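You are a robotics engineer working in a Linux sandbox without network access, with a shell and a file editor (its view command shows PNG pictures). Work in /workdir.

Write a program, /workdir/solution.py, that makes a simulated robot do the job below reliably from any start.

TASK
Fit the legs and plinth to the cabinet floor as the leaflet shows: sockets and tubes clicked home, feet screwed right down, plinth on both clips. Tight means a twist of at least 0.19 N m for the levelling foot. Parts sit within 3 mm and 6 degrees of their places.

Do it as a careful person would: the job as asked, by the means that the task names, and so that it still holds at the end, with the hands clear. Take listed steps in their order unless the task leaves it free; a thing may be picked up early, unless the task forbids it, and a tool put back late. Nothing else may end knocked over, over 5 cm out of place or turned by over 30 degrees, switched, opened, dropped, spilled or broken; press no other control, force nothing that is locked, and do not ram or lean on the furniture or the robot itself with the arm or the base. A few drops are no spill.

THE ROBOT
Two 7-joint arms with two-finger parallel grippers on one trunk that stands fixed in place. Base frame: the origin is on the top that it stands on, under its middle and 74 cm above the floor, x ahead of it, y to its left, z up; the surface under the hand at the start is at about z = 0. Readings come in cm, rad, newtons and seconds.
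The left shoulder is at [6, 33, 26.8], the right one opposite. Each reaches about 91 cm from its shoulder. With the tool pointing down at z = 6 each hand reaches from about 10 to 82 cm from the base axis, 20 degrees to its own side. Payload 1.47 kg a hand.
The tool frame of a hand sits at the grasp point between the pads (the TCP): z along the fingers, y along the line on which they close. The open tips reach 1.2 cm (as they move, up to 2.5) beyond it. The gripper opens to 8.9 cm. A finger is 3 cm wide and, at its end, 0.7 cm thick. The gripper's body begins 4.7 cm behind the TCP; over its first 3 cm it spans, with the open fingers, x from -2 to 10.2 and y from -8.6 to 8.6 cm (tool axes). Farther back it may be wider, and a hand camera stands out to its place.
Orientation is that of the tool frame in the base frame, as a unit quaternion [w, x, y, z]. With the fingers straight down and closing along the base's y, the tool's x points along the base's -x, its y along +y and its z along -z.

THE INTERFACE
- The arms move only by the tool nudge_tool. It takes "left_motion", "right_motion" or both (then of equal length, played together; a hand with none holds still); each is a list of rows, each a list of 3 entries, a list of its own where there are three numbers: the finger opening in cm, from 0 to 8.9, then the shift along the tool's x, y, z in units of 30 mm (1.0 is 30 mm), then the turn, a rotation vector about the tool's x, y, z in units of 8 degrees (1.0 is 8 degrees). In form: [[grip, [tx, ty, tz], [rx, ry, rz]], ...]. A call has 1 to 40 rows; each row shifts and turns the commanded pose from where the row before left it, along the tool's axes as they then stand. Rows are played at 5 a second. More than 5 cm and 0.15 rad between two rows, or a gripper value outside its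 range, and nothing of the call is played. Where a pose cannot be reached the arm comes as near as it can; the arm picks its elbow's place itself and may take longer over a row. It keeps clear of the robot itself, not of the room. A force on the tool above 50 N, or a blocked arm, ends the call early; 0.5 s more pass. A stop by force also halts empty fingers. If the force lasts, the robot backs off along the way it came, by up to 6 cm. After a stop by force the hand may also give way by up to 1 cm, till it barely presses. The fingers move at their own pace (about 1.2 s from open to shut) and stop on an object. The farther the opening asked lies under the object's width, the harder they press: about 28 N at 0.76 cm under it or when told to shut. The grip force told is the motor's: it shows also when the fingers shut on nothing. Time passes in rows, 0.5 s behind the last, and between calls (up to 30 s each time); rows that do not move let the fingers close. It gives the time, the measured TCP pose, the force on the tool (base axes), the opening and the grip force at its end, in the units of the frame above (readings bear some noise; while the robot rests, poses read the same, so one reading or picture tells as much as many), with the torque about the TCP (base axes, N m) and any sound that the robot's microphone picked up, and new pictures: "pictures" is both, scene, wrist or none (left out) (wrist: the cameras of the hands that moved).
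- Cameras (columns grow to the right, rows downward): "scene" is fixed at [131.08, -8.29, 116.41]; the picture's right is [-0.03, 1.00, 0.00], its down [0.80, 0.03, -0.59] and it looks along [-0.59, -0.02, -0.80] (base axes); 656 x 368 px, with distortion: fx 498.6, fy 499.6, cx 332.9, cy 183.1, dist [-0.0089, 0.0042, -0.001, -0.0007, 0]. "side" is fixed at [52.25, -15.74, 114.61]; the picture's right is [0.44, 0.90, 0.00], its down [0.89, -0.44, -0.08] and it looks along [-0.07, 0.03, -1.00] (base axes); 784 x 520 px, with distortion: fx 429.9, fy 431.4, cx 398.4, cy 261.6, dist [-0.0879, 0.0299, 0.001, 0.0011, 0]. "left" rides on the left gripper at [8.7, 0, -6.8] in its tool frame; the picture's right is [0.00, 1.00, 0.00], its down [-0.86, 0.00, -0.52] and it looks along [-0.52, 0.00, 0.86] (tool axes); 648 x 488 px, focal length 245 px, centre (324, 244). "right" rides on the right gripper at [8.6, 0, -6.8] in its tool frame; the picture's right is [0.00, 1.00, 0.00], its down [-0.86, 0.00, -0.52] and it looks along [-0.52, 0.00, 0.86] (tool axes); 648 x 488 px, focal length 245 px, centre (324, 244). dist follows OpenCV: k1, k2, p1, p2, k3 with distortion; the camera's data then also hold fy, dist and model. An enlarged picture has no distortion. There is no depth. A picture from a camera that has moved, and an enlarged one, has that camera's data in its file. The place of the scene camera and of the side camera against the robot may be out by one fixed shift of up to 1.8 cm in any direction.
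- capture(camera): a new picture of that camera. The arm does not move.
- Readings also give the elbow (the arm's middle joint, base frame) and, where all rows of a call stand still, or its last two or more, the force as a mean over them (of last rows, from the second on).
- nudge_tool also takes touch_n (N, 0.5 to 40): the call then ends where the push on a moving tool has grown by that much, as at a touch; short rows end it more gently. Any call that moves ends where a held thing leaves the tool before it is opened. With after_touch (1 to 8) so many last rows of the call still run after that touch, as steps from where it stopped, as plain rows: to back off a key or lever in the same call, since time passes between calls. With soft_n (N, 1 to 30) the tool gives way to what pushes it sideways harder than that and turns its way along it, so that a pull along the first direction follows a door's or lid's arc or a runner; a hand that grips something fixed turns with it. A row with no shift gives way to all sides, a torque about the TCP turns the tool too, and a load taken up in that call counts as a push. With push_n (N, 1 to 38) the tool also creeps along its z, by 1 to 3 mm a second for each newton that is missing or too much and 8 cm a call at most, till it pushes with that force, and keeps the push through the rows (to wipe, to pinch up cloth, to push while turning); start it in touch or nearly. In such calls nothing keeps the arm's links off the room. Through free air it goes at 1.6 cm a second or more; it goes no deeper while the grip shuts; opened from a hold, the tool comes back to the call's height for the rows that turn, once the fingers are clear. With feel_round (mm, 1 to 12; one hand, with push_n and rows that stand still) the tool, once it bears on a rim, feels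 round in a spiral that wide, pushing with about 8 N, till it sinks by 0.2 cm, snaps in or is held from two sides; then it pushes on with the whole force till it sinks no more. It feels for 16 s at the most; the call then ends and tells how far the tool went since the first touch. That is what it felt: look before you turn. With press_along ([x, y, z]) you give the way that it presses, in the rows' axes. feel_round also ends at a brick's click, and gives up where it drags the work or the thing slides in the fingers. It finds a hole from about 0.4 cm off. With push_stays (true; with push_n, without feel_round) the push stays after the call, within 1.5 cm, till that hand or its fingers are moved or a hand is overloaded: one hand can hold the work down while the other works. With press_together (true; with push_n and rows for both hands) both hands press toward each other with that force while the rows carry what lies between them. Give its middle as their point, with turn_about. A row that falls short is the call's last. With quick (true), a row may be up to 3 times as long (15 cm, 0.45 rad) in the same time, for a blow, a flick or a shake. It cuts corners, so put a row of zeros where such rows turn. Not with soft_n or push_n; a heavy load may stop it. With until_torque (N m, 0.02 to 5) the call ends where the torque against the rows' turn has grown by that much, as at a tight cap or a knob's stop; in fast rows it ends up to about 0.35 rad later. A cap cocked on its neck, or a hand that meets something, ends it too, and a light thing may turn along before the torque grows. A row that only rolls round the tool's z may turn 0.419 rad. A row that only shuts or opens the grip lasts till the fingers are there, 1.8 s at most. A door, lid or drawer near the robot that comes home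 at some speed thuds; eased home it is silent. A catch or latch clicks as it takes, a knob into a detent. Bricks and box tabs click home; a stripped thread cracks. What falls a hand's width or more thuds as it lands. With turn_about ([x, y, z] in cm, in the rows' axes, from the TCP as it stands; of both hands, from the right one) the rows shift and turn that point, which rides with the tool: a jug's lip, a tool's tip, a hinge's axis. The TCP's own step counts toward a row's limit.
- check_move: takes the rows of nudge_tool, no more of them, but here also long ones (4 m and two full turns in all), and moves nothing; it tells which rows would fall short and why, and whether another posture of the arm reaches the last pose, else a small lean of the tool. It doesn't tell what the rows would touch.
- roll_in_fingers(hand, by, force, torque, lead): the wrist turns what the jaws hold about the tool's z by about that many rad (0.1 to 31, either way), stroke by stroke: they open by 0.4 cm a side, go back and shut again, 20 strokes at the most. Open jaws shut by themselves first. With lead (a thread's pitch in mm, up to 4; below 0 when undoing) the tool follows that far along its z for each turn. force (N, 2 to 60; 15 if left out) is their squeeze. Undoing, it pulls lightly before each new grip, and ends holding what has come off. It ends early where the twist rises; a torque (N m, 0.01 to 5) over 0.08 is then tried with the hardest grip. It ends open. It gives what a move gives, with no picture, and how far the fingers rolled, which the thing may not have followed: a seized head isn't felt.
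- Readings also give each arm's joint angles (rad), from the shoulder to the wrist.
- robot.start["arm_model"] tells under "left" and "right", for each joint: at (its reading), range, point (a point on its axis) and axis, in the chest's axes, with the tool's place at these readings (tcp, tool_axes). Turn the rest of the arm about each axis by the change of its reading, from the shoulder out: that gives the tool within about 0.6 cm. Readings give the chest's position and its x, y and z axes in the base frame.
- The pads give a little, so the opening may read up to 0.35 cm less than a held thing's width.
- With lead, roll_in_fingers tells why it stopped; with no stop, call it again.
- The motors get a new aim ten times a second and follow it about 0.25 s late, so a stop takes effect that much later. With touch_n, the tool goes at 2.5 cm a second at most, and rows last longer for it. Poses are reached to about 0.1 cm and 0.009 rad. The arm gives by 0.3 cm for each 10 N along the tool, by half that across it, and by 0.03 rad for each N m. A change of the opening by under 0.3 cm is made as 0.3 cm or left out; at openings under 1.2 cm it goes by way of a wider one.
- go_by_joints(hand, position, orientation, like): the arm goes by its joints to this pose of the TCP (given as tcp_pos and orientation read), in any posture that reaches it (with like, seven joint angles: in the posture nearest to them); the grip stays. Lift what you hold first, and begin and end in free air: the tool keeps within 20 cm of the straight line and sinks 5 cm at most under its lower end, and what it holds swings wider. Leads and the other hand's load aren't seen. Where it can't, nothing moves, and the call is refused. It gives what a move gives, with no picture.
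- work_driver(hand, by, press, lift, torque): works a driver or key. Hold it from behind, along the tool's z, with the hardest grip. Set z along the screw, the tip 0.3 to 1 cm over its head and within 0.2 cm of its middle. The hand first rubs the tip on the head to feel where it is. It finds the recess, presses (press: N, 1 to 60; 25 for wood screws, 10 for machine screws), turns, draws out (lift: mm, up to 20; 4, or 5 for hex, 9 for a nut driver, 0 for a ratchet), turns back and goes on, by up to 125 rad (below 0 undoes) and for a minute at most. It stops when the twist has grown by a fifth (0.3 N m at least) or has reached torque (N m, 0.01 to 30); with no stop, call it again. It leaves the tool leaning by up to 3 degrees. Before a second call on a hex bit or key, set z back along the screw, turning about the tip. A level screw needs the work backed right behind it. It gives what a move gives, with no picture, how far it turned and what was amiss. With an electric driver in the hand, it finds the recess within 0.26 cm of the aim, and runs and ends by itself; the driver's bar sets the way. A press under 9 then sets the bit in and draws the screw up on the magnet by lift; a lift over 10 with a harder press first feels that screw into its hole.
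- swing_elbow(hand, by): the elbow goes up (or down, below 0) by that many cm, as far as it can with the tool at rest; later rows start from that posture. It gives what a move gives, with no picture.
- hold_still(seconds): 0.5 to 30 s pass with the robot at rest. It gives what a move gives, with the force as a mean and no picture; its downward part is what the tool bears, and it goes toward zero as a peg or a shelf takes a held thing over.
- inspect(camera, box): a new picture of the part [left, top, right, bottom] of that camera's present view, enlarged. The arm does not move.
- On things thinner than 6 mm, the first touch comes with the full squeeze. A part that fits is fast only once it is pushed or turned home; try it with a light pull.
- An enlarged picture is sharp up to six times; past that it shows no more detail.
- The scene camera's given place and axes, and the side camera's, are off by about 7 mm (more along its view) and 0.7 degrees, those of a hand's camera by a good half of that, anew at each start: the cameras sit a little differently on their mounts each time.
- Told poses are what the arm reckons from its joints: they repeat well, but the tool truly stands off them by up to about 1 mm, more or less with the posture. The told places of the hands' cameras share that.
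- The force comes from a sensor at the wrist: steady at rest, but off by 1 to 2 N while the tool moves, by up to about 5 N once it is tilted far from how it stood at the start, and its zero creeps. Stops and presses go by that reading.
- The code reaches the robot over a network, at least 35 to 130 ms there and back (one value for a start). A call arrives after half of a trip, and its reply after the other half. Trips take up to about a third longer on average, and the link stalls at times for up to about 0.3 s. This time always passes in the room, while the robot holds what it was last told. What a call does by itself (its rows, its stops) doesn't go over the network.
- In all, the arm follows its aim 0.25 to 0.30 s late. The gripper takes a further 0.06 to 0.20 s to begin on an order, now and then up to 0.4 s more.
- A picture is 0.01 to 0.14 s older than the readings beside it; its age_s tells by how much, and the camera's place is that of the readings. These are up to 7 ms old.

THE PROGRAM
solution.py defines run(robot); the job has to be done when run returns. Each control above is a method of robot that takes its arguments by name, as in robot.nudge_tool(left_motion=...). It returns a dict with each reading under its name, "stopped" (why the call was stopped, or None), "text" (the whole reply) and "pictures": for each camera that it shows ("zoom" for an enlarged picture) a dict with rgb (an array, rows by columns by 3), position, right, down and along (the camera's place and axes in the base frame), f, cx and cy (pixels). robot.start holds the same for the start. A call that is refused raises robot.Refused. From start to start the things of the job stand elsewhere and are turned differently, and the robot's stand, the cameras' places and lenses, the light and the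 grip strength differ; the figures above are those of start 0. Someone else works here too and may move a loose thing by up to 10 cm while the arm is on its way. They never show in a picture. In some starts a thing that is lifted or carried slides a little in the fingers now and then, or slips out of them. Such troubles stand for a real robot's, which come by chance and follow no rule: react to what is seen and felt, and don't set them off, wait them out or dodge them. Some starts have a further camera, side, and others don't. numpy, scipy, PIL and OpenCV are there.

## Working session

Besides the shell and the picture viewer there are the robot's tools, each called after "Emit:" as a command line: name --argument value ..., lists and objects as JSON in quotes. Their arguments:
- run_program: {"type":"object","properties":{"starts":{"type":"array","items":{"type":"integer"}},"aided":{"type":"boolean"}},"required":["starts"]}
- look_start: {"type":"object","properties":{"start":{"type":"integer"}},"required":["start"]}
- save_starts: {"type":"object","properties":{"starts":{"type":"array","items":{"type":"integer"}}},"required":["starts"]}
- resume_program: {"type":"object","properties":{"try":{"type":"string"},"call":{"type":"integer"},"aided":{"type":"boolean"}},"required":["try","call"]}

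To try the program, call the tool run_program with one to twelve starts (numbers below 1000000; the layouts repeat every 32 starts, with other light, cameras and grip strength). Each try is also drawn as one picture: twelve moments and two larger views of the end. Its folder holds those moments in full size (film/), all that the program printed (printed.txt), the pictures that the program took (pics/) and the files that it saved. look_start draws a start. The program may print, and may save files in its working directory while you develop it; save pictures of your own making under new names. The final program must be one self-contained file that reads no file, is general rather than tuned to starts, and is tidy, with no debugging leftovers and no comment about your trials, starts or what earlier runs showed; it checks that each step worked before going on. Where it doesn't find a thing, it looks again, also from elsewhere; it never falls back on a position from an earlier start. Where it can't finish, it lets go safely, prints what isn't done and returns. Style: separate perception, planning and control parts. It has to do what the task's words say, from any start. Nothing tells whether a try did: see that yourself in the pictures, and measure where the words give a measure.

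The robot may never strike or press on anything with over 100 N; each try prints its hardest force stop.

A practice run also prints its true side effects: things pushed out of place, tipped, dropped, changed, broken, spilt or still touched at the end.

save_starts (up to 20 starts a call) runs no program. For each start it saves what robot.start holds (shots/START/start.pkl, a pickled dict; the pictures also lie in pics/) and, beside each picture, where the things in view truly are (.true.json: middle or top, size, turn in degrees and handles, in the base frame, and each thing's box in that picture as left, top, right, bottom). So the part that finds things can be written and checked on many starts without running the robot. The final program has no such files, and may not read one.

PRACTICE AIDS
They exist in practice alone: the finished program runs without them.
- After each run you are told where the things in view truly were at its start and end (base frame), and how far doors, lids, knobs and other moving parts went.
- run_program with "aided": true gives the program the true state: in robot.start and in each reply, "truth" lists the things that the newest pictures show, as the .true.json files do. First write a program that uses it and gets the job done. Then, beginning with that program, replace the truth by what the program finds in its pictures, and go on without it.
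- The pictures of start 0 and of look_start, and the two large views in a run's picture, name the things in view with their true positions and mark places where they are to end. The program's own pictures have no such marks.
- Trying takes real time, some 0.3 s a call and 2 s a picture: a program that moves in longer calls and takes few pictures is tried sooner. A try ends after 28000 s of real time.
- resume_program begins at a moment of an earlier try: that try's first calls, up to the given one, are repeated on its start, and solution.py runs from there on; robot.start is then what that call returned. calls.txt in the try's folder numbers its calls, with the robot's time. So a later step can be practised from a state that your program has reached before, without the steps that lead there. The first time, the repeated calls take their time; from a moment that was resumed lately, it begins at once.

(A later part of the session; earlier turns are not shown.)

```bash
cd /workdir && cat src/p3a.py src/p3b.py
```

```text
# ======================================================================================
# Planning
# ======================================================================================

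class Kinematics:
    """One arm: joints that turn about z and y by turns. Planned postures keep the elbow up."""

    def __init__(self, model, chest):
        points, axes = np.array(model["point"]) + chest, unit(np.array(model["axis"], float))
        self.low, self.high = np.array(model["range"]).T
        T, origins, signs = np.eye(4), [], []
        for point, axis, reading in zip(points, axes, model["at"]):
            origins.append(apply(T, point))
            signs.append(np.sign((T[:3, :3] @ axis).sum()))
            T = T @ pose(point) @ turn(axis, -reading) @ pose(-point)
        tool = T @ pose(np.array(model["tcp"]) + chest, np.array(model["tool_axes"]).T)
        self.signs, self.shoulder = np.array(signs), origins[1]
        self.upper_arm, self.forearm = origins[3] - origins[1], origins[5] - origins[3]
        self.hand, self.tool_turn = tool[:3, 3] - origins[5], turn(Z, heading(tool))

    def frames(self, joints):
        """The poses of the upper arm, the forearm, the wrist and the tool."""
        q = np.moveaxis(np.asarray(joints) * self.signs, -1, 0)
        upper = pose(self.shoulder) @ turn(Z, q[0]) @ turn(Y, q[1])
        fore = upper @ turn(Z, q[2]) @ pose(self.upper_arm) @ turn(Y, q[3])
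        wrist = fore @ pose(self.forearm) @ turn(Z, q[4]) @ turn(Y, q[5])
        return upper, fore, wrist, wrist @ pose(self.hand) @ turn(Z, q[6]) @ self.tool_turn

    def solve(self, tools, spare=0.075):
        """Joint angles for a stack of tool poses, and which of them leave the joints `spare` rad of travel."""
        a, b = np.linalg.norm(self.upper_arm), np.linalg.norm(self.forearm)
        bend_a, bend_b = (np.arctan2(v[0], v[2]) for v in (self.upper_arm, self.forearm))
        wanted = tools @ self.tool_turn.T
        wrist = tools[:, :3, 3] - self.hand[2] * tools[:, :3, 2] - self.shoulder
        for _ in range(14):
            out, span = np.hypot(wrist[:, 0], wrist[:, 1]), np.linalg.norm(wrist, axis=1)
            elbow = np.arccos(np.clip((span ** 2 - a * a - b * b) / (2 * a * b), -1, 1))
            q1 = np.arctan2(wrist[:, 1], wrist[:, 0])
            q2 = np.arctan2(out, wrist[:, 2]) - np.arctan2(b * np.sin(elbow), a + b * np.cos(elbow)) - bend_a
            q4 = elbow + bend_a - bend_b
            fore = turn(Z, q1) @ turn(Y, q2 + q4)
            rest = np.swapaxes(fore, 1, 2) @ wanted
            q5, q6 = np.arctan2(rest[:, 1, 2], rest[:, 0, 2]), lean(rest)
            miss = tools[:, :3, 3] - self.shoulder - apply(fore @ turn(Z, q5) @ turn(Y, q6), self.hand) - wrist
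            wrist = wrist + 0.8 * miss
        q7 = np.arctan2(rest[:, 2, 1], -rest[:, 2, 0])
        joints = np.column_stack([q1, q2, 0 * q1, q4, q5, q6, q7]) * self.signs
        within = np.all((joints > self.low + spare) & (joints < self.high - spare), axis=1)
        return joints, within & (np.linalg.norm(miss, axis=1) < 0.1) & (np.minimum(elbow, q6) > 0.17 + 2 * spare)

    def balls(self, joints):
        """The balls round the upper arm, the forearm and the wrist."""
        return [carry(T, b) for T, b in zip(self.frames(joints), (UPPER_ARM_BALLS, FOREARM_BALLS, WRIST_BALLS))]


PLENTY = 1.5        # clearances above this are not told apart
ARMS_APART = 8.2    # the robot keeps its arms this far from each other
OFF_COLUMN = 14.3   # and the middle of a palm this far from the axis of its arm's column


def clearance(balls, things):
    """The least gap between sets of balls (..., n, 4) and the things or the table, which counts fourfold."""
    flat = balls.reshape(-1, 4)
    gaps = np.minimum(4 * (flat[:, 2] - flat[:, 3]), PLENTY)
    for thing in things:
        offset = flat[:, :3] - thing.centre
        near = np.flatnonzero(np.einsum("ij,ij->i", offset, offset) < (thing.shape.reach + PLENTY + flat[:, 3]) ** 2)
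        if len(near):
            gaps[near] = np.minimum(gaps[near], thing.depth(flat[near, :3]) - flat[near, 3])
    return gaps.reshape(balls.shape[:-1]).min(axis=-1)


def ball_gap(a, b):
    apart = np.linalg.norm(a[..., :, None, :3] - b[..., None, :, :3], axis=-1)
    return (apart - a[..., :, None, 3] - b[..., None, :, 3]).min(axis=(-1, -2))


class Space:
    """The room that one arm has among the given things and the other arm; `barred` postures are no goals."""

    def __init__(self, kinematics, things, other_arm, barred=()):
        self.kinematics, self.things, self.other_arm, self.barred = kinematics, things, other_arm, barred

    def room_at(self, joints, hand, tools=None):
        """The clearance of the arm and of the balls `hand` (in the tool frame) in these postures."""
        upper, fore, wrist = self.kinematics.balls(joints)
        tools = self.kinematics.frames(joints)[-1] if tools is None else tools
        solid = [thing for thing in self.things if thing.shape is not EASEL]
        rooms = clearance(np.hstack([upper, fore, wrist]), solid), clearance(carry(tools, hand), self.things)
        bulk = np.concatenate([wrist, carry(tools, hand[::-4])], axis=1)
        apart = ball_gap(np.concatenate([upper, fore, bulk], axis=1), self.other_arm) - ARMS_APART
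        palms = apply(tools, -7 * Z) - self.kinematics.shoulder
        folded = np.linalg.norm(np.maximum(palms, (-np.inf, -np.inf, 0)), axis=1) - OFF_COLUMN
        return np.minimum.reduce([*rooms, apart, folded, ball_gap(bulk, upper)])

    def check(self, tools, hand):
        """Joint angles and clearance for tool poses of any array shape; out of reach is -PLENTY."""
        flat = tools.reshape(-1, 4, 4)
        joints, reachable = self.kinematics.solve(flat)
        room = np.full(len(flat), -PLENTY)
        if reachable.any():
            room[reachable] = self.room_at(joints[reachable], hand, flat[reachable])
        for posture in self.barred:
            room[np.all(np.abs(joints - posture) < (0.15,) * 6 + (0.8,), axis=1)] = -PLENTY
        return joints.reshape(tools.shape[:-2] + (7,)), room.reshape(tools.shape[:-2])

    def swing_is_clear(self, start, goal, hand, margin):
        """Whether the arm can go straight by its joints; near its ends it may be as tight as they are."""
        count = int(np.abs(goal - start).max() / 0.05) + 8
        path = np.linspace(start, goal, count)
        room = self.room_at(path, hand)
        tools = self.kinematics.frames(path)[-1]
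        corners, heights = apply(tools, 5 * np.eye(3)), (carry(tools, hand) @ (0, 0, 1, -1)).min(axis=1)
        gone = [np.linalg.norm(corners - corners[end], axis=2).max(axis=1) for end in (0, -1)]
        needed = np.minimum(room[0] + 0.12 * gone[0], room[-1] + 0.12 * gone[1]) - 0.15
        return np.all(room >= np.minimum(needed, margin)) and heights.min() > min(heights[0], heights[-1], 6) - 0.5

    def stopovers(self, start, goal, hand, margin):
        """Clear postures that a way between two others may pass: above them, and out over the table."""
        ends = np.array([start, goal])
        tools = self.kinematics.frames(ends)[-1]
        lifted = raised(tools[:, None], np.array([4, 8, 13, 19, 26]))
        drawn_back = tools[:, None] @ pose(np.outer([-6, -14], Z))
        spots = grid([32, 42], np.sign(self.kinematics.shoulder[1]) * np.array([0, 20]), [30])
        outward = pose(spots, tools[:, None, :3, :3])
        postures, reachable = self.kinematics.solve(np.hstack([lifted, drawn_back, outward]).reshape(-1, 4, 4))
        folded = np.vstack([ends - (0, back, 0, 0, 0, 0, 0) for back in (0.25, 0.5)])
        postures = np.vstack([postures[reachable], folded[folded[:, 1] > -1.3]])
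        return postures[self.room_at(postures, hand) > min(margin, self.room_at(ends, hand).min())]

    def ways_out(self, start, goal, hand, margin):
        """Postures that can be reached from a tight one in short steps: a random tree that grows toward the goal."""
        rng, tree = np.random.default_rng(0), start[None]
        for _ in range(250 if self.room_at(tree, hand + (0, 0, 0, 4))[0] < 0 else 0):
            aim = start + rng.uniform(0, 0.6) * (goal - start) + rng.normal(0, 0.4, 7) * (1, 1, 0, 1, 1, 1, 1)
            near = tree[np.linalg.norm(tree - aim, axis=1).argmin()]
            step, possible = self.kinematics.solve(self.kinematics.frames(near + 0.25 * unit(aim - near))[-1][None])
            if (len(tree) < 40 and possible[0] and self.room_at(step, hand)[0] > margin
                    and self.swing_is_clear(near, step[0], hand, margin)):
                tree = np.vstack([tree, step])
        return tree[1:]

    def route(self, start, goal, hand):
        """Postures to pass on the shortest clear way from start to goal, or None."""
        if self.swing_is_clear(start, goal, hand, 1.2):
            return [goal]
        for margin, cornered in ((1.2, False), (0.5, False), (0.5, True), (0.1, True)):
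            nodes = np.vstack([start, goal, self.stopovers(start, goal, hand, margin)])
            if cornered:
                nodes = np.vstack([nodes, *(self.ways_out(*ends, hand, margin) for ends in (nodes[:2], nodes[1::-1]))])
            steps = np.abs(nodes[:, None] - nodes)
            lengths = 0.5 + steps.max(axis=2) + 0.2 * steps.sum(axis=2)
            clear = lru_cache(maxsize=None)(lambda a, b: self.swing_is_clear(nodes[a], nodes[b], hand, margin))
            while (onward := dijkstra(lengths, indices=1, return_predecessors=True)[1])[0] >= 0:
                way = [0]
                while way[-1] != 1 and clear(way[-1], onward[way[-1]]):
                    way.append(onward[way[-1]])
                if way[-1] == 1:
                    return list(nodes[way[1:]])
                lengths[way[-1], onward[way[-1]]] = lengths[onward[way[-1]], way[-1]] = 0
        return None


def viewpoints(space, camera, joints, target, count, span=42.0, aside=0, slants=(12, 20, 28)):
    """Up to `count` postures from which the camera sees the target from well spread directions.

    With `aside`, the camera looks that many degrees to the left and right of the target by turns.
    """
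    choices = np.arange(0, 360, 20), slants, [0, -40, 40, -80, 80, 180], np.unique([-aside, aside])
    around, slant, roll, pan = (rad(angles).ravel() for angles in np.meshgrid(*choices))
    eyes = (pose(target) @ turn(Z, around) @ turn(Y, slant) @ pose(span * Z) @ turn(Z, roll - np.pi / 2)
            @ turn(Y, pan) @ turn(X, np.pi - rad(10)))
    postures, room = space.check(eyes @ inverse(camera), hand_balls(FULL_OPEN))
    hidden = np.any([hidden_by(thing, eyes[:, :3, 3], target + Z, 0.6) for thing in space.things], axis=0)
    merit = np.where(room > 1.2, -0.05 * np.abs(roll) - 0.6 * hidden, -np.inf)
    chosen, sights = [], eyes[:, :3, 3] / span
    spread = 0.3 * slant - 0.05 * np.abs(postures - joints).max(axis=1)
    while len(chosen) < count and np.isfinite(merit).any():
        chosen.append(np.argmax(merit + spread + np.sign(pan) * (-1) ** (len(chosen) // 2)))
        merit[chosen[-1]] = -np.inf
        spread = np.linalg.norm(sights[:, None] - sights[chosen], axis=2).min(axis=1)
    tours = [postures[list(order)] for order in itertools.permutations(chosen)]
    return list(min(tours, key=lambda t: np.abs(np.diff(np.vstack([joints, t]), axis=0)).max(axis=1, initial=0).sum()))


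def nearest_posture(space, joints, tools, hand):
    """Of these tool poses, the index and posture of a clear one that takes little movement; or None."""
    postures, room = space.check(np.stack([tools, raised(tools, -2.0)]), hand)
    effort = np.abs(postures[0] - joints).sum(axis=1) - 4 * room[0] + 10 * np.maximum(np.abs(postures[0, :, 6]) - 2.4, 0)
    effort[(room[0] < 0.1) | (room[1] <= -PLENTY)] = np.inf
    return (effort.argmin(), postures[0, effort.argmin()]) if np.isfinite(effort).any() else None


BACK_OFF = 5.0              # from the grasp up to where the hand looks at the part
STEEPEST = rad(62)          # the most that the tool leans from pointing down


@dataclass
class Transfer:
    """How a thing is taken and where it is put."""
    merit: float
    hand: str
    grasp: np.ndarray       # the tool's pose in the thing's frame
    width: float
    opening: float
    target: np.ndarray


def tilt(tools):
    return np.pi - lean(tools)


def backed_off(tools, length=BACK_OFF):
    """Tool poses drawn back along the steepest way that lies in the plane of the fingers."""
    closing = tools[..., :3, 1]
    return pose(length * unit(Z - closing[..., 2:] * closing)) @ tools


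def look_alikes(shape, poses, step=15):
    """These poses of a shape and those, turned about its axis, that serve as well."""
    spins = turn(Z, rad(np.arange(0, 360, 360 / shape.symmetry if shape.symmetry else step)))
    return (np.reshape(poses, (-1, 1, 4, 4)) @ spins).reshape(-1, 4, 4)


def nearest_alike(thing, target):
    """The pose that serves as the target and takes the least turning of the thing."""
    alikes = look_alikes(thing.shape, target, step=0.5)
    return alikes[np.argmax(np.einsum("nij,ij->n", alikes[:, :3, :3], thing.pose[:3, :3]))]


@lru_cache(maxsize=None)
def grasps_of(shape, hold):
    """The width of a pinch, the tool poses in the shape's frame that make it and touch nothing else,
    and for each how much of the pads' width has hold of the thing (0 to 1)."""
    piece = shape.pieces[hold.piece]
    width, root = 2 * piece.half[:2].min(), piece.centre * (1, 1, 0)
    spins = [spin for spin in range(0, 360, 10 if piece.round else 90) if 2 * piece.half[1 - spin // 90 % 2] < width + 0.01]
    pitches = [pitch for pitch in np.arange(-180, 180, 7.5) if hold.pitches[0] <= pitch <= hold.pitches[1]]
    spin, pitch, _ = rad(grid(spins, pitches, [0])).T
    grasps = (pose(root + hold.height * Z) @ turn(Z, spin) @ DOWN @ turn(Y, pitch)
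              @ pose([hold.aside, 0, hold.depth - tip_reach(width)]))
    balls = carry(grasps, hand_balls(width))
    gaps = [other.depth(balls[..., :3]) - balls[..., 3] + 0.2 * (other is piece) for other in shape.pieces]
    axis = apply(inverse(grasps), root + np.outer(spaced(*piece.z, 0.05), Z))
    pinched = np.mean((np.abs(axis[..., 0]) < 1.5) & (axis[..., 2] < tip_reach(width) - 0.1), axis=1)
    firmness = np.minimum(pinched * max(piece.half[2] / 1.5, 1), 1)
    good = (np.min(gaps, axis=(0, 2)) > 0.15) & (firmness > 0.3)
    if hold in BY_THE_PIN:      # the fingers have to close along the way that the pin swings
        good &= grasps[:, :3, 0] @ unit(root) >= 0.5
    return width, grasps[good], firmness[good]


def room_to_take(space, tools, width):
    """For each tool pose: the posture, the clearance on the way in, and the opening that gives it."""
    joints, room = space.check(np.stack([tools, backed_off(tools)]), PALM_BALLS)
    room, opening = room.min(axis=0), np.zeros(len(tools))
    good = np.flatnonzero(room > 0)
    if len(good):
        way_in, slacks = np.stack([tools[good], backed_off(tools[good], 3.5)]), np.array([1.0, 0.5, 0.25])
        rooms = [np.minimum(clearance(carry(way_in, hand_balls(width + 2 * slack)), space.things).min(axis=0), slack)
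                 for slack in slacks]
        shut = clearance(carry(tools[good], hand_balls(width)), [])
        room[good] = np.minimum.reduce([room[good], np.max(rooms, axis=0), shut])
        opening[good] = width + 2 * slacks[np.argmax(rooms, axis=0)]
    return joints[0], room, opening


def room_to_put(space, tools, width, stroke):
    """For each tool pose: the posture, and the clearance on the way down by `stroke` and out again."""
    joints, room = space.check(raised(tools[:, None], np.array([0, stroke / 2, stroke])), hand_balls(width + 0.8))
    return joints[:, 0], room.min(axis=1)


def worth(room):
    return np.where(room > 0.12, np.minimum(room, 0.45) + 0.2 * np.minimum(room, 1), -np.inf)


def plan_put(space, joints, held, width, targets, stroke):
    """Of the target poses for a thing in the hand, the one that is easiest to put it in, or None."""
    tools = targets @ inverse(held)
    ends, room = room_to_put(space, tools, width, stroke)
    merits = worth(room + 0.1) - 0.2 * tilt(tools) - 0.1 * np.abs(ends - joints).max(axis=1)
    return targets[merits.argmax()] if np.isfinite(merits.max()) else None


def plan_transfer(spaces, thing, targets, stroke, holds=None):
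    """The best way for either hand to bring the thing to one of the target poses, or None."""
    shape, best, ideal = thing.shape, Transfer(-1e9, *[None] * 5), 1.5 * worth(PLENTY)
    start = thing.pose
    for hold, (hand, space) in itertools.product(holds or shape.holds, spaces.items()):
        width, grasps, firmness = grasps_of(shape, hold)
        tilts = np.arccos(np.clip(-grasps[:, :3, 2] @ targets[:, 2, :3].T, -1, 1))
        put_costs = np.where(tilts < STEEPEST, 0.12 * (tilts + tilts ** 2), np.inf)
        put_costs += 0.1 * np.maximum(grasps[:, :3, 0] @ targets[:, 2, :3].T, 0)    # a camera on top sees less
        costs = 0.3 * (1 - firmness) + 0.15 * tilt(start @ grasps) ** 2 + 0.3 * np.abs(grasps[:, :3, 1] @ start[2, :3])
        bounds = np.where(tilt(start @ grasps) < STEEPEST, ideal - costs - put_costs.min(axis=1), -np.inf)
        for batch in np.array_split(np.argsort(-bounds), 16):
            batch = batch[bounds[batch] > best.merit + 0.04]
            if not len(batch):
                break
            postures, rooms, openings = room_to_take(space, start @ grasps[batch], width)
            ease = worth(rooms) - np.maximum(np.abs(postures[:, 0]) - 1.7, 0)       # the mast bars the way backward
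            hopes = bounds[batch] - worth(PLENTY) + ease
            for n in np.argsort(-hopes)[:8]:
                allowed = np.flatnonzero(np.isfinite(put_costs[batch[n]]))
                if hopes[n] > best.merit + 0.02:
                    ends, room = room_to_put(space, targets[allowed] @ grasps[batch[n]], width, stroke)
                    merits = (ease[n] + 0.5 * worth(room) - costs[batch[n]] - put_costs[batch[n], allowed]
                              - 0.01 * np.abs(ends - postures[n]).sum(axis=1))
                    if merits.max() > best.merit:
                        best = Transfer(merits.max(), hand, grasps[batch[n]], width, openings[n],
                                        targets[allowed[merits.argmax()]])
                        best.dbg = (hold, "%.2f %.2f" % (rooms[n], room[merits.argmax()]))  #DBG
    return best if best.hand else None


def way_inland(space, panel, joints, goal, hand):
    """For a load taken near the table's front edge: a posture to pass, well over the table, if there is one."""
    ends = np.vstack([joints, space.kinematics.solve(goal[None])[0]])
    start, end = apply(inverse(panel), space.kinematics.frames(ends)[-1][:, :3, 3])
    if start[1] > -4 or abs(end[0] - start[0]) < 12:
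        return []
    spots = apply(panel, grid([0.75 * start[0] + 0.25 * end[0]], [0], max(start[2], end[2]) + np.array([0, 4])))
    turned = space.kinematics.frames(0.65 * ends[0] + 0.35 * ends[1])[-1][:3, :3]
    postures, room = space.check(pose(spots, turned), hand)
    between = np.abs(postures - ends.mean(axis=0)) < np.ptp(ends, axis=0) / 2 + 0.8
    return postures[(room > 1.2) & between.all(axis=1)][:1]


def plinth_lane(place, start, target):
    """The poses that the plinth passes on its way from its rack round the legs to beside its place, or back."""
    lane = list(place @ pose([(-33, -9, 0), (-30, 2.5, 0), (0, 2.5, 0)]))
    nearest = np.argmin(distance(np.array(lane), start))
    if distance(target, place) < 8:
        return lane[nearest:]
    return lane[nearest::-1] * bool(distance(start, target) > 5) + [target]


def free_spots(panel, things, near):
    """A few places, on the panel or beside it, where a part can be set down: roomy ones near a point first."""
    beside = [grid([-24, -28, 24, 28, 32], np.arange(-3, 25, 3), [0]), grid(np.arange(-21, 22, 3), [23, 27], [0])]
    spots = apply(panel, np.vstack([grid([0], [-1.5], [PANEL_TOP]), *beside]))
    room = np.min([thing.depth(spots + 2.5 * Z) for thing in things if thing.shape is not PANEL], axis=0)
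    merit = np.where(room > 6.5, np.minimum(room, 11) - 0.08 * np.linalg.norm(spots - near, axis=1), -np.inf)
    chosen = []
    while len(chosen) < 4 and np.isfinite(merit).any():
        chosen.append(spots[merit.argmax()])
        merit[np.linalg.norm(spots - chosen[-1], axis=1) < 12] = -np.inf
    return chosen


def resting_poses(shape, rest, spot):
    """For each of twelve headings, the poses in which a shape can lie at a spot with this lean."""
    return pose(spot) @ turn(Z, rad(np.arange(0, 360, 30)))[:, None] @ look_alikes(shape, shape.lying(rest), 10)


def plan_staging(spaces, thing, spots, serves):
    """A transfer that sets the thing down in the open, upright if possible, in a pose that `serves`; or None."""
    shape = thing.shape
    for rest, spot in itertools.product(shape.rests + shape.tips, spots):
        headings = resting_poses(shape, rest, spot + 0.8 * Z * (rest in shape.tips))
        if rest == UPRIGHT and shape.symmetry != 1:
            headings = headings[None, :, 0]
        transfer = plan_transfer(spaces, thing, np.vstack(headings), BACK_OFF)
        if transfer and not serves(Thing(shape, transfer.target)):
            headings = [poses for poses in headings if serves(Thing(shape, poses[0]))]
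            transfer = headings and plan_transfer(spaces, thing, np.vstack(headings), BACK_OFF)
        if transfer:
            return transfer
    return None


def plan_shove(space, panel, thing, length=6.0):
    """The tool poses before and after a push with shut fingers that brings a thing into the open; or None."""
    def shifted(way, by):
        return Thing(thing.shape, pose(by * way[:3, 0]) @ thing.pose)

    def openness(way):
        skin = apply(shifted(way, length).pose, thing.shape.skin)
        to_edge = apply(inverse(panel), skin)[:, 1] - TABLE_EDGE - 4
        return np.minimum(np.min([to_edge] + [other.depth(skin) for other in space.things], axis=0), 4).mean()

    ways = turn(Z, np.arctan2(thing.pose[1, 2], thing.pose[0, 2]) + rad(np.arange(0, 360, 15)))
    hands = (turn(Z, rad([90, 270, 0, 180])) @ DOWN @ turn(Y, rad([0, 25, -25]))[:, None]).reshape(-1, 4, 4)
    for way in sorted(ways, key=openness, reverse=True)[:16]:
        if any(overlap(shifted(way, by), other) > 0.3 for by in spaced(1, length + 1, 2) for other in space.things):
            continue
        behind = thing.centre + way[:3, 0] * (((thing.corners - thing.centre) @ way[:3, 0]).min() - 2.2)
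        tips = grid(behind[:1], behind[1:2], thing.corners[:, 2].min() + np.array([0.7, 1.2, 2.2]))
        starts = (pose(tips)[:, None] @ way @ hands @ pose(-tip_reach(0) * Z)).reshape(-1, 4, 4)
        stroke = np.stack([raised(starts, BACK_OFF), starts, pose((length + 1) * way[:3, 0]) @ starts])
        room = np.vstack([space.check(stroke, hand_balls(0))[1], clearance(carry(stroke[:2], hand_balls(0)), [thing])])
        if len(good := np.flatnonzero(room.min(axis=0) > 0.25)):
            return tuple(stroke[1:, good[0]])
    return None
```

```bash
cd /workdir && cat src/p4a.py; sed -n 1,300p src/p4b.py
```

```text
# ======================================================================================
# Control
# ======================================================================================

STILL = [0.0, 0.0, 0.0]
PARKING = {"left": pose([28, 52, 36]) @ turn(Z, rad(220)) @ DOWN, "right": pose([38, -42, 38]) @ turn(Z, rad(165)) @ DOWN}


class Arm:
    """One arm with its gripper and camera. `readings` is shared with the other arm."""

    def __init__(self, robot, hand, readings):
        self.robot, self.hand, self.readings = robot, hand, readings
        self.kinematics = Kinematics(readings["arm_model"][hand], np.array(readings["chest position"]))
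        self.parked = self.kinematics.solve(PARKING[hand][None])[0][0]
        self.first_view = View(readings["pictures"][hand], None, self.gap, None)
        self.camera = Camera(inverse(self.tool) @ self.first_view.told)
        self.asked_gap, self.clicks = FULL_OPEN, 0
        self.knocked = False    # whether the load has met something since it was taken
        self.barred = []        # postures that the arm could not get to
        self.load, self.held, self.width = None, None, 0.0     # the thing held, its pose in the tool frame, its width

    @property
    def tool(self):
        quaternion = np.roll(self.readings[f"{self.hand}_orientation"], -1)
        return pose(self.readings[f"{self.hand}_tcp_pos"], Rotation.from_quat(quaternion).as_matrix())

    @property
    def joints(self):
        return np.array(self.readings[f"{self.hand}_joint angles"])

    @property
    def gap(self):
        return round(float(np.clip(self.readings[f"{self.hand}_finger_gap"], 0, FULL_OPEN)), 1)

    def outline(self):
        """The balls round the hand and what it holds, in the tool frame."""
        load = [as_balls(apply(self.held, self.load.shape.skin))] if self.load else []
        return np.vstack(load + [hand_balls(self.gap)])

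    def body(self, joints):
        """The balls round the whole arm in a posture."""
        hand = np.vstack([(0, -4, 0, 3), (0, 4, 0, 3), knuckle_balls(FULL_OPEN), PALM_BALLS[-10:]])
        return np.vstack([*self.kinematics.balls(joints), carry(self.kinematics.frames(joints)[-1], hand)])

    def call(self, control, **arguments):
        try:
            reply = getattr(self.robot, control)(**arguments)
        except self.robot.Refused as refusal:
            DBG.say('   > REFUSED', control, refusal)  #DBG
            raise Refusal(f"the robot refused {control}: {refusal}") from refusal
        self.readings.update(reply)
        self.clicks += reply["text"].count("snap")
        DBG.call(self, control, arguments, reply)  #DBG
        if self.load:
            self.load.pose = self.tool @ self.held
            if self.gap < self.width - 0.55:
                name, self.load = self.load.shape.name, None
                raise Setback(f"the {name} has left the fingers")
        return reply

    def play(self, rows, **options):
        return self.call("nudge_tool", **{f"{self.hand}_motion": rows}, **options)

    def is_at(self, goal, within):
        return distance(self.tool, goal) < within and np.linalg.norm(rotation_between(self.tool, goal)) < within / 5

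    def rows_to(self, goal, step):
        """Rows of at most `step` cm that lead straight to a tool pose."""
        shift, spin = apply(inverse(self.tool), goal[:3, 3]), rotation_between(self.tool, goal)
        count = min(int(max(np.linalg.norm(shift) / step, np.linalg.norm(spin) / 0.1)) + 1, 40)
        return [[self.asked_gap, (Rotation.from_rotvec(-spin * n / count).apply(shift) / count / 3).tolist(),
                 (np.degrees(spin) / count / 8).tolist()] for n in range(count)]

    def move(self, goal, step=2.0, touch=None):
        """Go straight to a tool pose. With `touch`, stop at that force and tell whether it was met."""
        for _ in range(3):
            stopped = self.play(self.rows_to(goal, step), **({"touch_n": touch} if touch else {}))["stopped"]
            if "left the tool" in (stopped or ""):      # the fingers still hold it, or only came off a rim
                self.wait(0.5)
                stopped = None
            if stopped and touch:
                return True
            if self.is_at(goal, 0.6):
                return False
            if stopped:
                raise Setback(f"the {self.hand} hand fell short of its goal ({stopped})")
        raise Refusal(f"the {self.hand} hand cannot get to its goal")

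    def settle(self, goal):
        """Go straight to a tool pose, and correct what the arm falls short of it."""
        for _ in range(3):
            if not self.is_at(goal, 0.04):
                self.move(goal)

    def swing(self, joints, splits=5):
        """Go to a posture by the joints. A swing that the robot refuses is made in halves, a short one straight."""
        goal = self.kinematics.frames(joints)[-1]
        try:
            reply = self.call("go_by_joints", hand=self.hand, position=goal[:3, 3].tolist(), like=joints.tolist(),
                              orientation=np.roll(Rotation.from_matrix(goal[:3, :3]).as_quat(), 1).tolist())
        except Refusal:
            if np.abs(joints - self.joints).max() < 0.25:
                return self.move(goal)
            if not splits:
                raise
            self.swing((self.joints + joints) / 2, splits - 1)
            return self.swing(joints, splits - 1)
        if not self.is_at(goal, 1.0):
            self.wait(1.0)
            if not (splits and "left the tool" in (reply["stopped"] or "")):
                raise Setback(f"the {self.hand} arm stopped on its way ({reply['stopped']})")
            self.swing(joints, splits - 1)

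    def wait(self, seconds):
        self.call("hold_still", seconds=seconds)

    def set_gap(self, gap):
        gap = float(min(gap, FULL_OPEN))
        if abs(gap - self.asked_gap) > 0.05:
            detour = [gap + (0.7 if gap < 5 else -0.7)] if abs(gap - self.asked_gap) < 0.35 else []
            self.asked_gap = gap
            self.play([[opening, STILL, STILL] for opening in detour + [gap]])

    def grasp(self, thing, held, width):
        self.set_gap(max(width - 1.0, 0) if width > 2.5 else 0)
        if not -0.5 < self.gap - width < 0.25:
            raise Setback(f"the fingers shut to {self.gap} cm on the {thing.shape.name}")
        self.load, self.held, self.width, self.knocked = thing, held, width, False

    def release(self):
        self.load = None
        self.set_gap(self.width + 0.8)

    def push(self, force, **options):
        """Push straight down with this force; gives the robot's report."""
        down = (-self.tool[2, :3]).tolist()
        return self.play([[self.asked_gap, STILL, STILL]] * 12, push_n=force, press_along=down, **options)["text"]

    def roll(self, angle, **options):
        count = int(abs(angle) / 0.4) + 1
        return self.play([[self.asked_gap, STILL, [0.0, 0.0, float(np.degrees(angle)) / count / 8]]] * count, **options)

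    def look(self, other, points=None):
        """A view from the hand's camera, enlarged round the points if some are given."""
        if points is None:
            picture = self.call("capture", camera=self.hand)["pictures"][self.hand]
        else:
            lens, local = self.first_view, apply(inverse(self.tool @ self.camera.told @ self.camera.error), points)
            pixels = local[:, :2] / np.maximum(local[:, 2:], 1) * lens.focal + lens.middle
            box = np.r_[np.clip(pixels.min(axis=0) - 25, 0, lens.size - 60), np.clip(pixels.max(axis=0) + 25, 60, lens.size)]
            picture = self.call("inspect", camera=self.hand, box=box.astype(int).tolist())["pictures"]["zoom"]
        arms = np.vstack([other.body(other.joints), self.kinematics.balls(self.joints)[0]])
        return DBG.view(View(picture, self.camera, self.gap, arms), self, picture)  #DBG
        return View(picture, self.camera, self.gap, arms)


class Fitter:
    """Does the job step by step, and keeps track of where the things are."""

    def __init__(self, robot):
        readings = dict(robot.start)
        DBG.prepare(robot, readings)  #DBG
        self.arms = {hand: Arm(robot, hand, readings) for hand in HANDS}
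        self.things = [Thing(shape, pose()) for shape in (MAST, BEHIND, UNSEEN)]
        self.things += [Thing(COLUMN, pose(arm.kinematics.shoulder * (1, 1, 0))) for arm in self.arms.values()]
        self.panels = {}        # the panel's pose as each arm reckons it
        self.missing = [SOCKET, TUBE, FOOT] * 4 + [CLIP] * 2
        self.placed = {}        # (shape, station) -> the thing that was put there
        self.doubted = []       # things that may not be where they were last seen
        self.studied = []       # tubes whose ends have been told apart
        self.active = self.arms["right"]    # the arm that last took something
        self.to_do = [(shape, station) for shape in SEATS for station in range({CLIP: 2, PLINTH: 1}.get(shape, 4))]

    # ---- getting about

    def other(self, arm):
        return next(other for other in self.arms.values() if other is not arm)

    def without(self, *things):
        return [thing for thing in self.things if thing not in things]

    def of(self, *shapes):
        return [thing for thing in self.things if thing.shape in shapes]

    def loose(self, shapes=SEATS):
        return [thing for thing in self.without(*self.placed.values()) if thing.shape in shapes]

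    def space(self, arm, *ignored):
        """The arm's room once the other arm, unless it holds something, is parked."""
        other = self.other(arm)
        body = other.body(other.joints if other.load else other.parked)
        return Space(arm.kinematics, self.without(arm.load, *ignored), body, arm.barred)

    def travel(self, arm, joints):
        other = self.other(arm)
        space = Space(arm.kinematics, self.without(arm.load), other.body(other.joints))
        route = space.route(arm.joints, joints, arm.outline())
        try:
            if route is None:
                raise Refusal(f"the {arm.hand} arm has no clear way")
            for posture in route:
                DBG.maybe_drop(arm, posture)  #DBG
                arm.swing(posture)
        except Refusal:
            arm.barred.append(joints)
            DBG.say(" BARRED", route is None, arm.joints.round(3).tolist(), joints.round(3).tolist(), arm.gap)  #DBG
            raise

    def park(self, arm):
        if not arm.is_at(PARKING[arm.hand], 1.0):
            self.travel(arm, arm.parked)

    def go_to(self, arm, tool):
        joints, reachable = arm.kinematics.solve(tool[None], spare=0.01)
        if not reachable[0]:
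            raise Refusal(f"the {arm.hand} arm cannot reach its goal")
        self.travel(arm, joints[0])

    def go_over(self, thing, gap):
        """Bring a hand upright over a thing's axis, its fingertips 1 cm above the top; gives the arm and the pose."""
        top = thing.pose @ pose((2 * thing.shape.centre[2] + tip_reach(gap) + 1.0) * Z)
        tools = top @ turn(Z, rad(np.arange(0, 360, 15))) @ DOWN
        for arm in (self.active, self.other(self.active)):
            if found := nearest_posture(self.space(arm), arm.joints, tools, hand_balls(gap)):
                self.active = arm
                self.park(self.other(arm))
                arm.set_gap(gap)
                self.travel(arm, found[1])
                return arm, tools[found[0]]
        raise Setback(f"there is no room for a hand over the {thing.shape.name}")

    # ---- finding things

    def tour(self, arm, target, count, details=(None,), **placing):
        """Views of a target from several sides: at each, one enlarged round each set of points in `details`."""
        postures = viewpoints(self.space(arm), arm.camera.told, arm.joints, target, count, **placing)
        views, other = [], self.other(arm)
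        if postures and not other.load:
            self.park(other)
        for joints in postures:
            with suppress(Refusal):
                self.travel(arm, joints)
                arm.set_gap(FULL_OPEN)
                views += [arm.look(other, points) for points in details]
        return views

    def find_panel(self):
        """A first, rough pose of the panel, which may be out by half a turn."""
        arm, other = self.arms["right"], self.arms["left"]
        for each in (arm, other):
            each.move(raised(each.tool, max(33 - each.tool[2, 3], 0)), step=3.0)
        self.park(other)
        for x, y, z, yaw in ((45, -5, 40, 50), (45, -5, 33, 140), (40, 15, 36, 180), (48, -28, 36, 180)):
            self.go_to(arm, pose([x, y, z]) @ turn(Z, rad(yaw)) @ DOWN @ turn(Y, rad(18)))
            if match := match_holes(arm.look(other)):
                return match[0]
        raise Setback("the cabinet floor was not found")

    def survey(self):
        """Calibrate both cameras on the panel's holes, then find everything on the table."""
        panel, views = self.find_panel(), {}
        for hand, zones in (("right", ((-25, 22, 3), (-33, -3, 5))), ("left", ((32, 3, 4),))):
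            arm, holes = self.arms[hand], apply(panel, HOLES)
            views[hand] = self.tour(arm, holes.mean(axis=0), 4, aside=20, details=(None, holes))
            panel = calibrate(arm.camera, views[hand], heading(panel))
            if not self.panels:
                panel = face_plinth_side(panel, views[hand])
                self.things += [Thing(PANEL, panel), Thing(BEYOND, panel)]
            for x, y, count in zones:
                views[hand] += self.tour(arm, apply(panel, [x, y, PANEL_TOP]), count)
            self.panels[hand] = calibrate(arm.camera, views[hand], heading(panel))
        self.find_fixtures([view for view in views["right"] + views["left"] if view.is_wide])

    def find_fixtures(self, views):
        """Find the leaflet and the plinth, looking from more places until both are seen, then the parts."""
        panel, arm = self.panels["right"], self.arms["right"]
        unseen = self.of(UNSEEN)
        for shape in (LEAFLET, PLINTH):
            for x, y in ((-20, 30), (-38, 0), (5, 30), (None, None)):
                found = Survey(views, panel, *BENCH).find([shape], self.without(*unseen))
                if found or x is None:
                    break
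                views += self.tour(arm, apply(panel, [x, y, 0]), 3, span=46.0)
            if not found:
                raise Setback(f"the {shape.name} was not found")
            self.things += found
        self.things = self.without(*unseen)
        for stand, thing in zip((EASEL, RACK), self.of(LEAFLET, PLINTH)):
            self.things.append(Thing(stand, pose(thing.pose[:3, 3] * (1, 1, 0)) @ turn(Z, heading(thing.pose))))
        self.note_parts(Survey(views, panel, *BENCH))

    def note_parts(self, survey, fallen=False):
        survey.allow_for({*self.of(MAST, COLUMN, LEAFLET, PLINTH), *self.placed.values()})
        for thing in survey.find(self.missing, self.things, fallen):
            self.things.append(thing)
            self.missing.remove(thing.shape)
        DBG.world(self)  #DBG

    def best_placed(self, spot):
        """The arm that can best look round this spot."""
        return min(self.arms.values(), key=lambda arm: abs(np.linalg.norm((spot - arm.kinematics.shoulder)[:2]) - 38))

    def search(self, middle, radius=18.0):
        """Look round a place, and find anew all the small loose parts that are there."""
        arm = self.best_placed(middle)
        views = self.tour(arm, middle * (1, 1, 0) + 3 * Z, 5, span=30.0)
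        if len(views) < 4:
            views += self.tour(self.other(arm), middle * (1, 1, 0), 4)
        for thing in self.loose(SMALL):
            if np.abs(thing.centre - middle)[:2].max() < radius:
                self.forget(thing)
        reach = np.full(2, radius + 8)
        DBG.search(self, views, middle)  #DBG
        self.note_parts(Survey(views, pose(middle * (1, 1, 0)), -reach, reach), fallen=True)

    def forget(self, thing):
        self.things.remove(thing)
        self.missing.append(thing.shape)

    def find_again(self, thing):
        if thing.shape is PLINTH:
            return self.find_plinth(thing)
        self.forget(thing)
        self.search(thing.centre)

    def find_plinth(self, plinth):
        """Find where the plinth stands; until then, the arms keep clear of its last place."""
        views, others = [], self.without(plinth, *self.of(RACK, CLIP))
        for middle in (plinth.top, self.of(RACK)[0].centre, self.of(PANEL)[0].centre):
            views += self.tour(self.arms["right"], middle, 4, span=40.0)
            if found := Survey(views, self.panels["right"], *BENCH).find([PLINTH], others, fallen=True):
                plinth.pose = found[0].pose
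                return
        raise DeadEnd("the plinth was not found standing anywhere")

    def search_widely(self, shape):
        """Unless a loose part of this shape is known, search the whole table for one, twice if need be."""
        zones = (-30, -3), (28, -3), (0, 0), (-25, 20), (25, 20), (-48, 5), (0, 25), (48, -3)
        for shift, zone in itertools.product(((0, 0), (4, -7)), zones):
            if not self.loose([shape]):
                self.search(apply(self.panels["right"], [*np.add(zone, shift), 0]))
        if not self.loose([shape]):
            raise DeadEnd(f"no loose {shape.name} was found on the table")

    def study_tubes(self):
        """Look closely at the loose tubes to learn which end of each is the tapered one."""
        while tubes := [tube for tube in self.loose([TUBE]) if tube not in self.studied]:
            tubes = [tube for tube in tubes if np.linalg.norm(tube.centre - tubes[0].centre) < 24]
            middle, outlines = np.mean([tube.centre for tube in tubes], axis=0), [tube.corners for tube in tubes]
            views = self.tour(self.best_placed(middle), middle, 3, span=28.0, details=outlines)
            for n, tube in enumerate(tubes):
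                ways, shares = tell_ends(tube, views[n::len(tubes)], self.without(tube))
                DBG.say(" ends", tube.centre.round(), shares.round(2).tolist())  #DBG
                if len(shares) < 2 or shares.mean(axis=0).max() < 0.55:
                    self.doubted = [tube]
                    raise Setback("a tube is not where it was")
                standing = lean(tube.pose) < 0.5
                tube.pose = ways[np.argmax(shares.sum(axis=0) + (0.2 * standing, 0))]
                self.studied.append(tube)

    # ---- moving parts

    def place_of(self, shape, station, hand, height):
        if shape is PLINTH:
            a, b = (apply(self.placed[CLIP, n].pose, PIN_OUT * Y) for n in range(2))
            between = pose([*(a + b)[:2] / 2, height]) @ turn(Z, np.arctan2(a[1] - b[1], a[0] - b[0]))
            return between @ pose(EYE_OUT * Y)
        return self.panels[hand] @ pose([*STATIONS[station], height])

    def centring(self, plinth_pose):
        """The shift that brings the plinth midway between the legs."""
        panel = self.panels["right"]
        return pose(panel[:3, 0] * ((panel - plinth_pose)[:3, 3] @ panel[:3, 0]))

    def spaces(self, thing):
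        """Each arm's room for handling this thing, the arm that is already at work first."""
        return {arm.hand: self.space(arm, thing) for arm in (self.active, self.other(self.active))}

    def seize(self, thing, transfer):
        """Look at the thing from just above it, then close the fingers on it."""
        arm = self.active = self.arms[transfer.hand]
        DBG.say("take", thing.shape.name, thing.centre.round(1), transfer.hand, transfer.dbg, np.degrees([tilt(thing.pose @ transfer.grasp), tilt(transfer.target @ transfer.grasp)]).round())  #DBG
        self.park(self.other(arm))
        arm.set_gap(transfer.opening)
        away = BACK_OFF
        if thing.shape is PLINTH:       # it is seen best from as high as the arm reaches
            heights = away + np.arange(1, 5)
            away += arm.kinematics.solve(raised(thing.pose @ transfer.grasp, heights), spare=0.04)[1].sum()
        self.go_to(arm, backed_off(thing.pose @ transfer.grasp, away))
        view = arm.look(self.other(arm))
        seen, share = fit_resting(thing, [view], self.without(thing), 0.6)
        DBG.fit("pre", view, thing, seen, share, self.without(thing))  #DBG
        self.doubted = [near for near in self.loose() if np.linalg.norm(near.centre - thing.centre) < 22
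                        and has_gone(near, view, self.without(near))]
        if self.doubted or share < 0.4:
            self.doubted = self.doubted or [thing]
            raise Setback(f"a {self.doubted[0].shape.name} is not where it was")
        thing.pose, tool = seen.pose, seen.pose @ transfer.grasp
        if room_to_take(self.space(arm, thing), tool[None], transfer.width)[1][0] < 0.03:
            raise Setback(f"the {thing.shape.name} has to be taken another way")
        self.doubted = [thing]
        try:
            arm.move(backed_off(tool, away - 0.5))
            if arm.move(tool, step=0.5, touch=6) and distance(arm.tool, tool) > 0.25:
                raise Setback(f"the fingers met something on their way to the {thing.shape.name}")
            arm.grasp(thing, inverse(transfer.grasp), transfer.width)
        except Setback:
            arm.set_gap(transfer.opening)
            arm.move(backed_off(tool, away))
            arm.barred.append(arm.joints)
            raise
        return arm

    def take(self, thing, transfer):
        """Pick a thing up, and bring it away from the table's edge."""
        arm = self.seize(thing, transfer)
        if thing.shape is PLINTH:
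            self.carry_low(arm, transfer.target)
            return arm
        arm.move(backed_off(arm.tool), step=1.2)
        goal = raised(transfer.target, BACK_OFF) @ transfer.grasp
        for joints in way_inland(self.space(arm), self.panels[arm.hand], arm.joints, goal, arm.outline()):
            with suppress(Refusal):
                self.travel(arm, joints)
        return arm

    def carry_low(self, arm, target):
        """Carry the plinth to beside its target, slowly and so low that it cannot fall out of the fingers' reach."""
        def level(T):
            return pose([*T[:2, 3], seat.rest + seat.stroke]) @ turn(Z, heading(T)) @ inverse(arm.held)

        def lift():
            arm.move(level(arm.load.pose), step=0.6)
            self.watch(arm)
            arm.move(level(arm.load.pose), step=0.6)

        seat = SEATS[PLINTH]
        lift()
        for stop in plinth_lane(self.place_of(PLINTH, 0, arm.hand, seat.rest), arm.load.pose, target):
            for tries_left in range(3, -1, -1):
                if not arm.move(level(stop), step=1.0, touch=5):
                    break
                DBG.say(" carry stopped", arm.load.centre.round(1), arm.readings[arm.hand + "_contact_force"])  #DBG
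                if not tries_left:
                    raise Setback("the plinth meets something on its way")
                lift()
            DBG.say(" carried", arm.joints[2], self.space(arm).room_at(arm.joints[None], arm.outline()))  #DBG
            with suppress(Refusal):
                self.go_to(arm, arm.tool)       # brings the elbow back up
        lift()

    def note_hold(self, arm, views, frame=pose()):
        """Note how the load sits in the fingers; `frame` leads from the arm's reckoning to that of the views."""
        part, others = Thing(arm.load.shape, frame @ arm.load.pose), self.without(arm.load)
```

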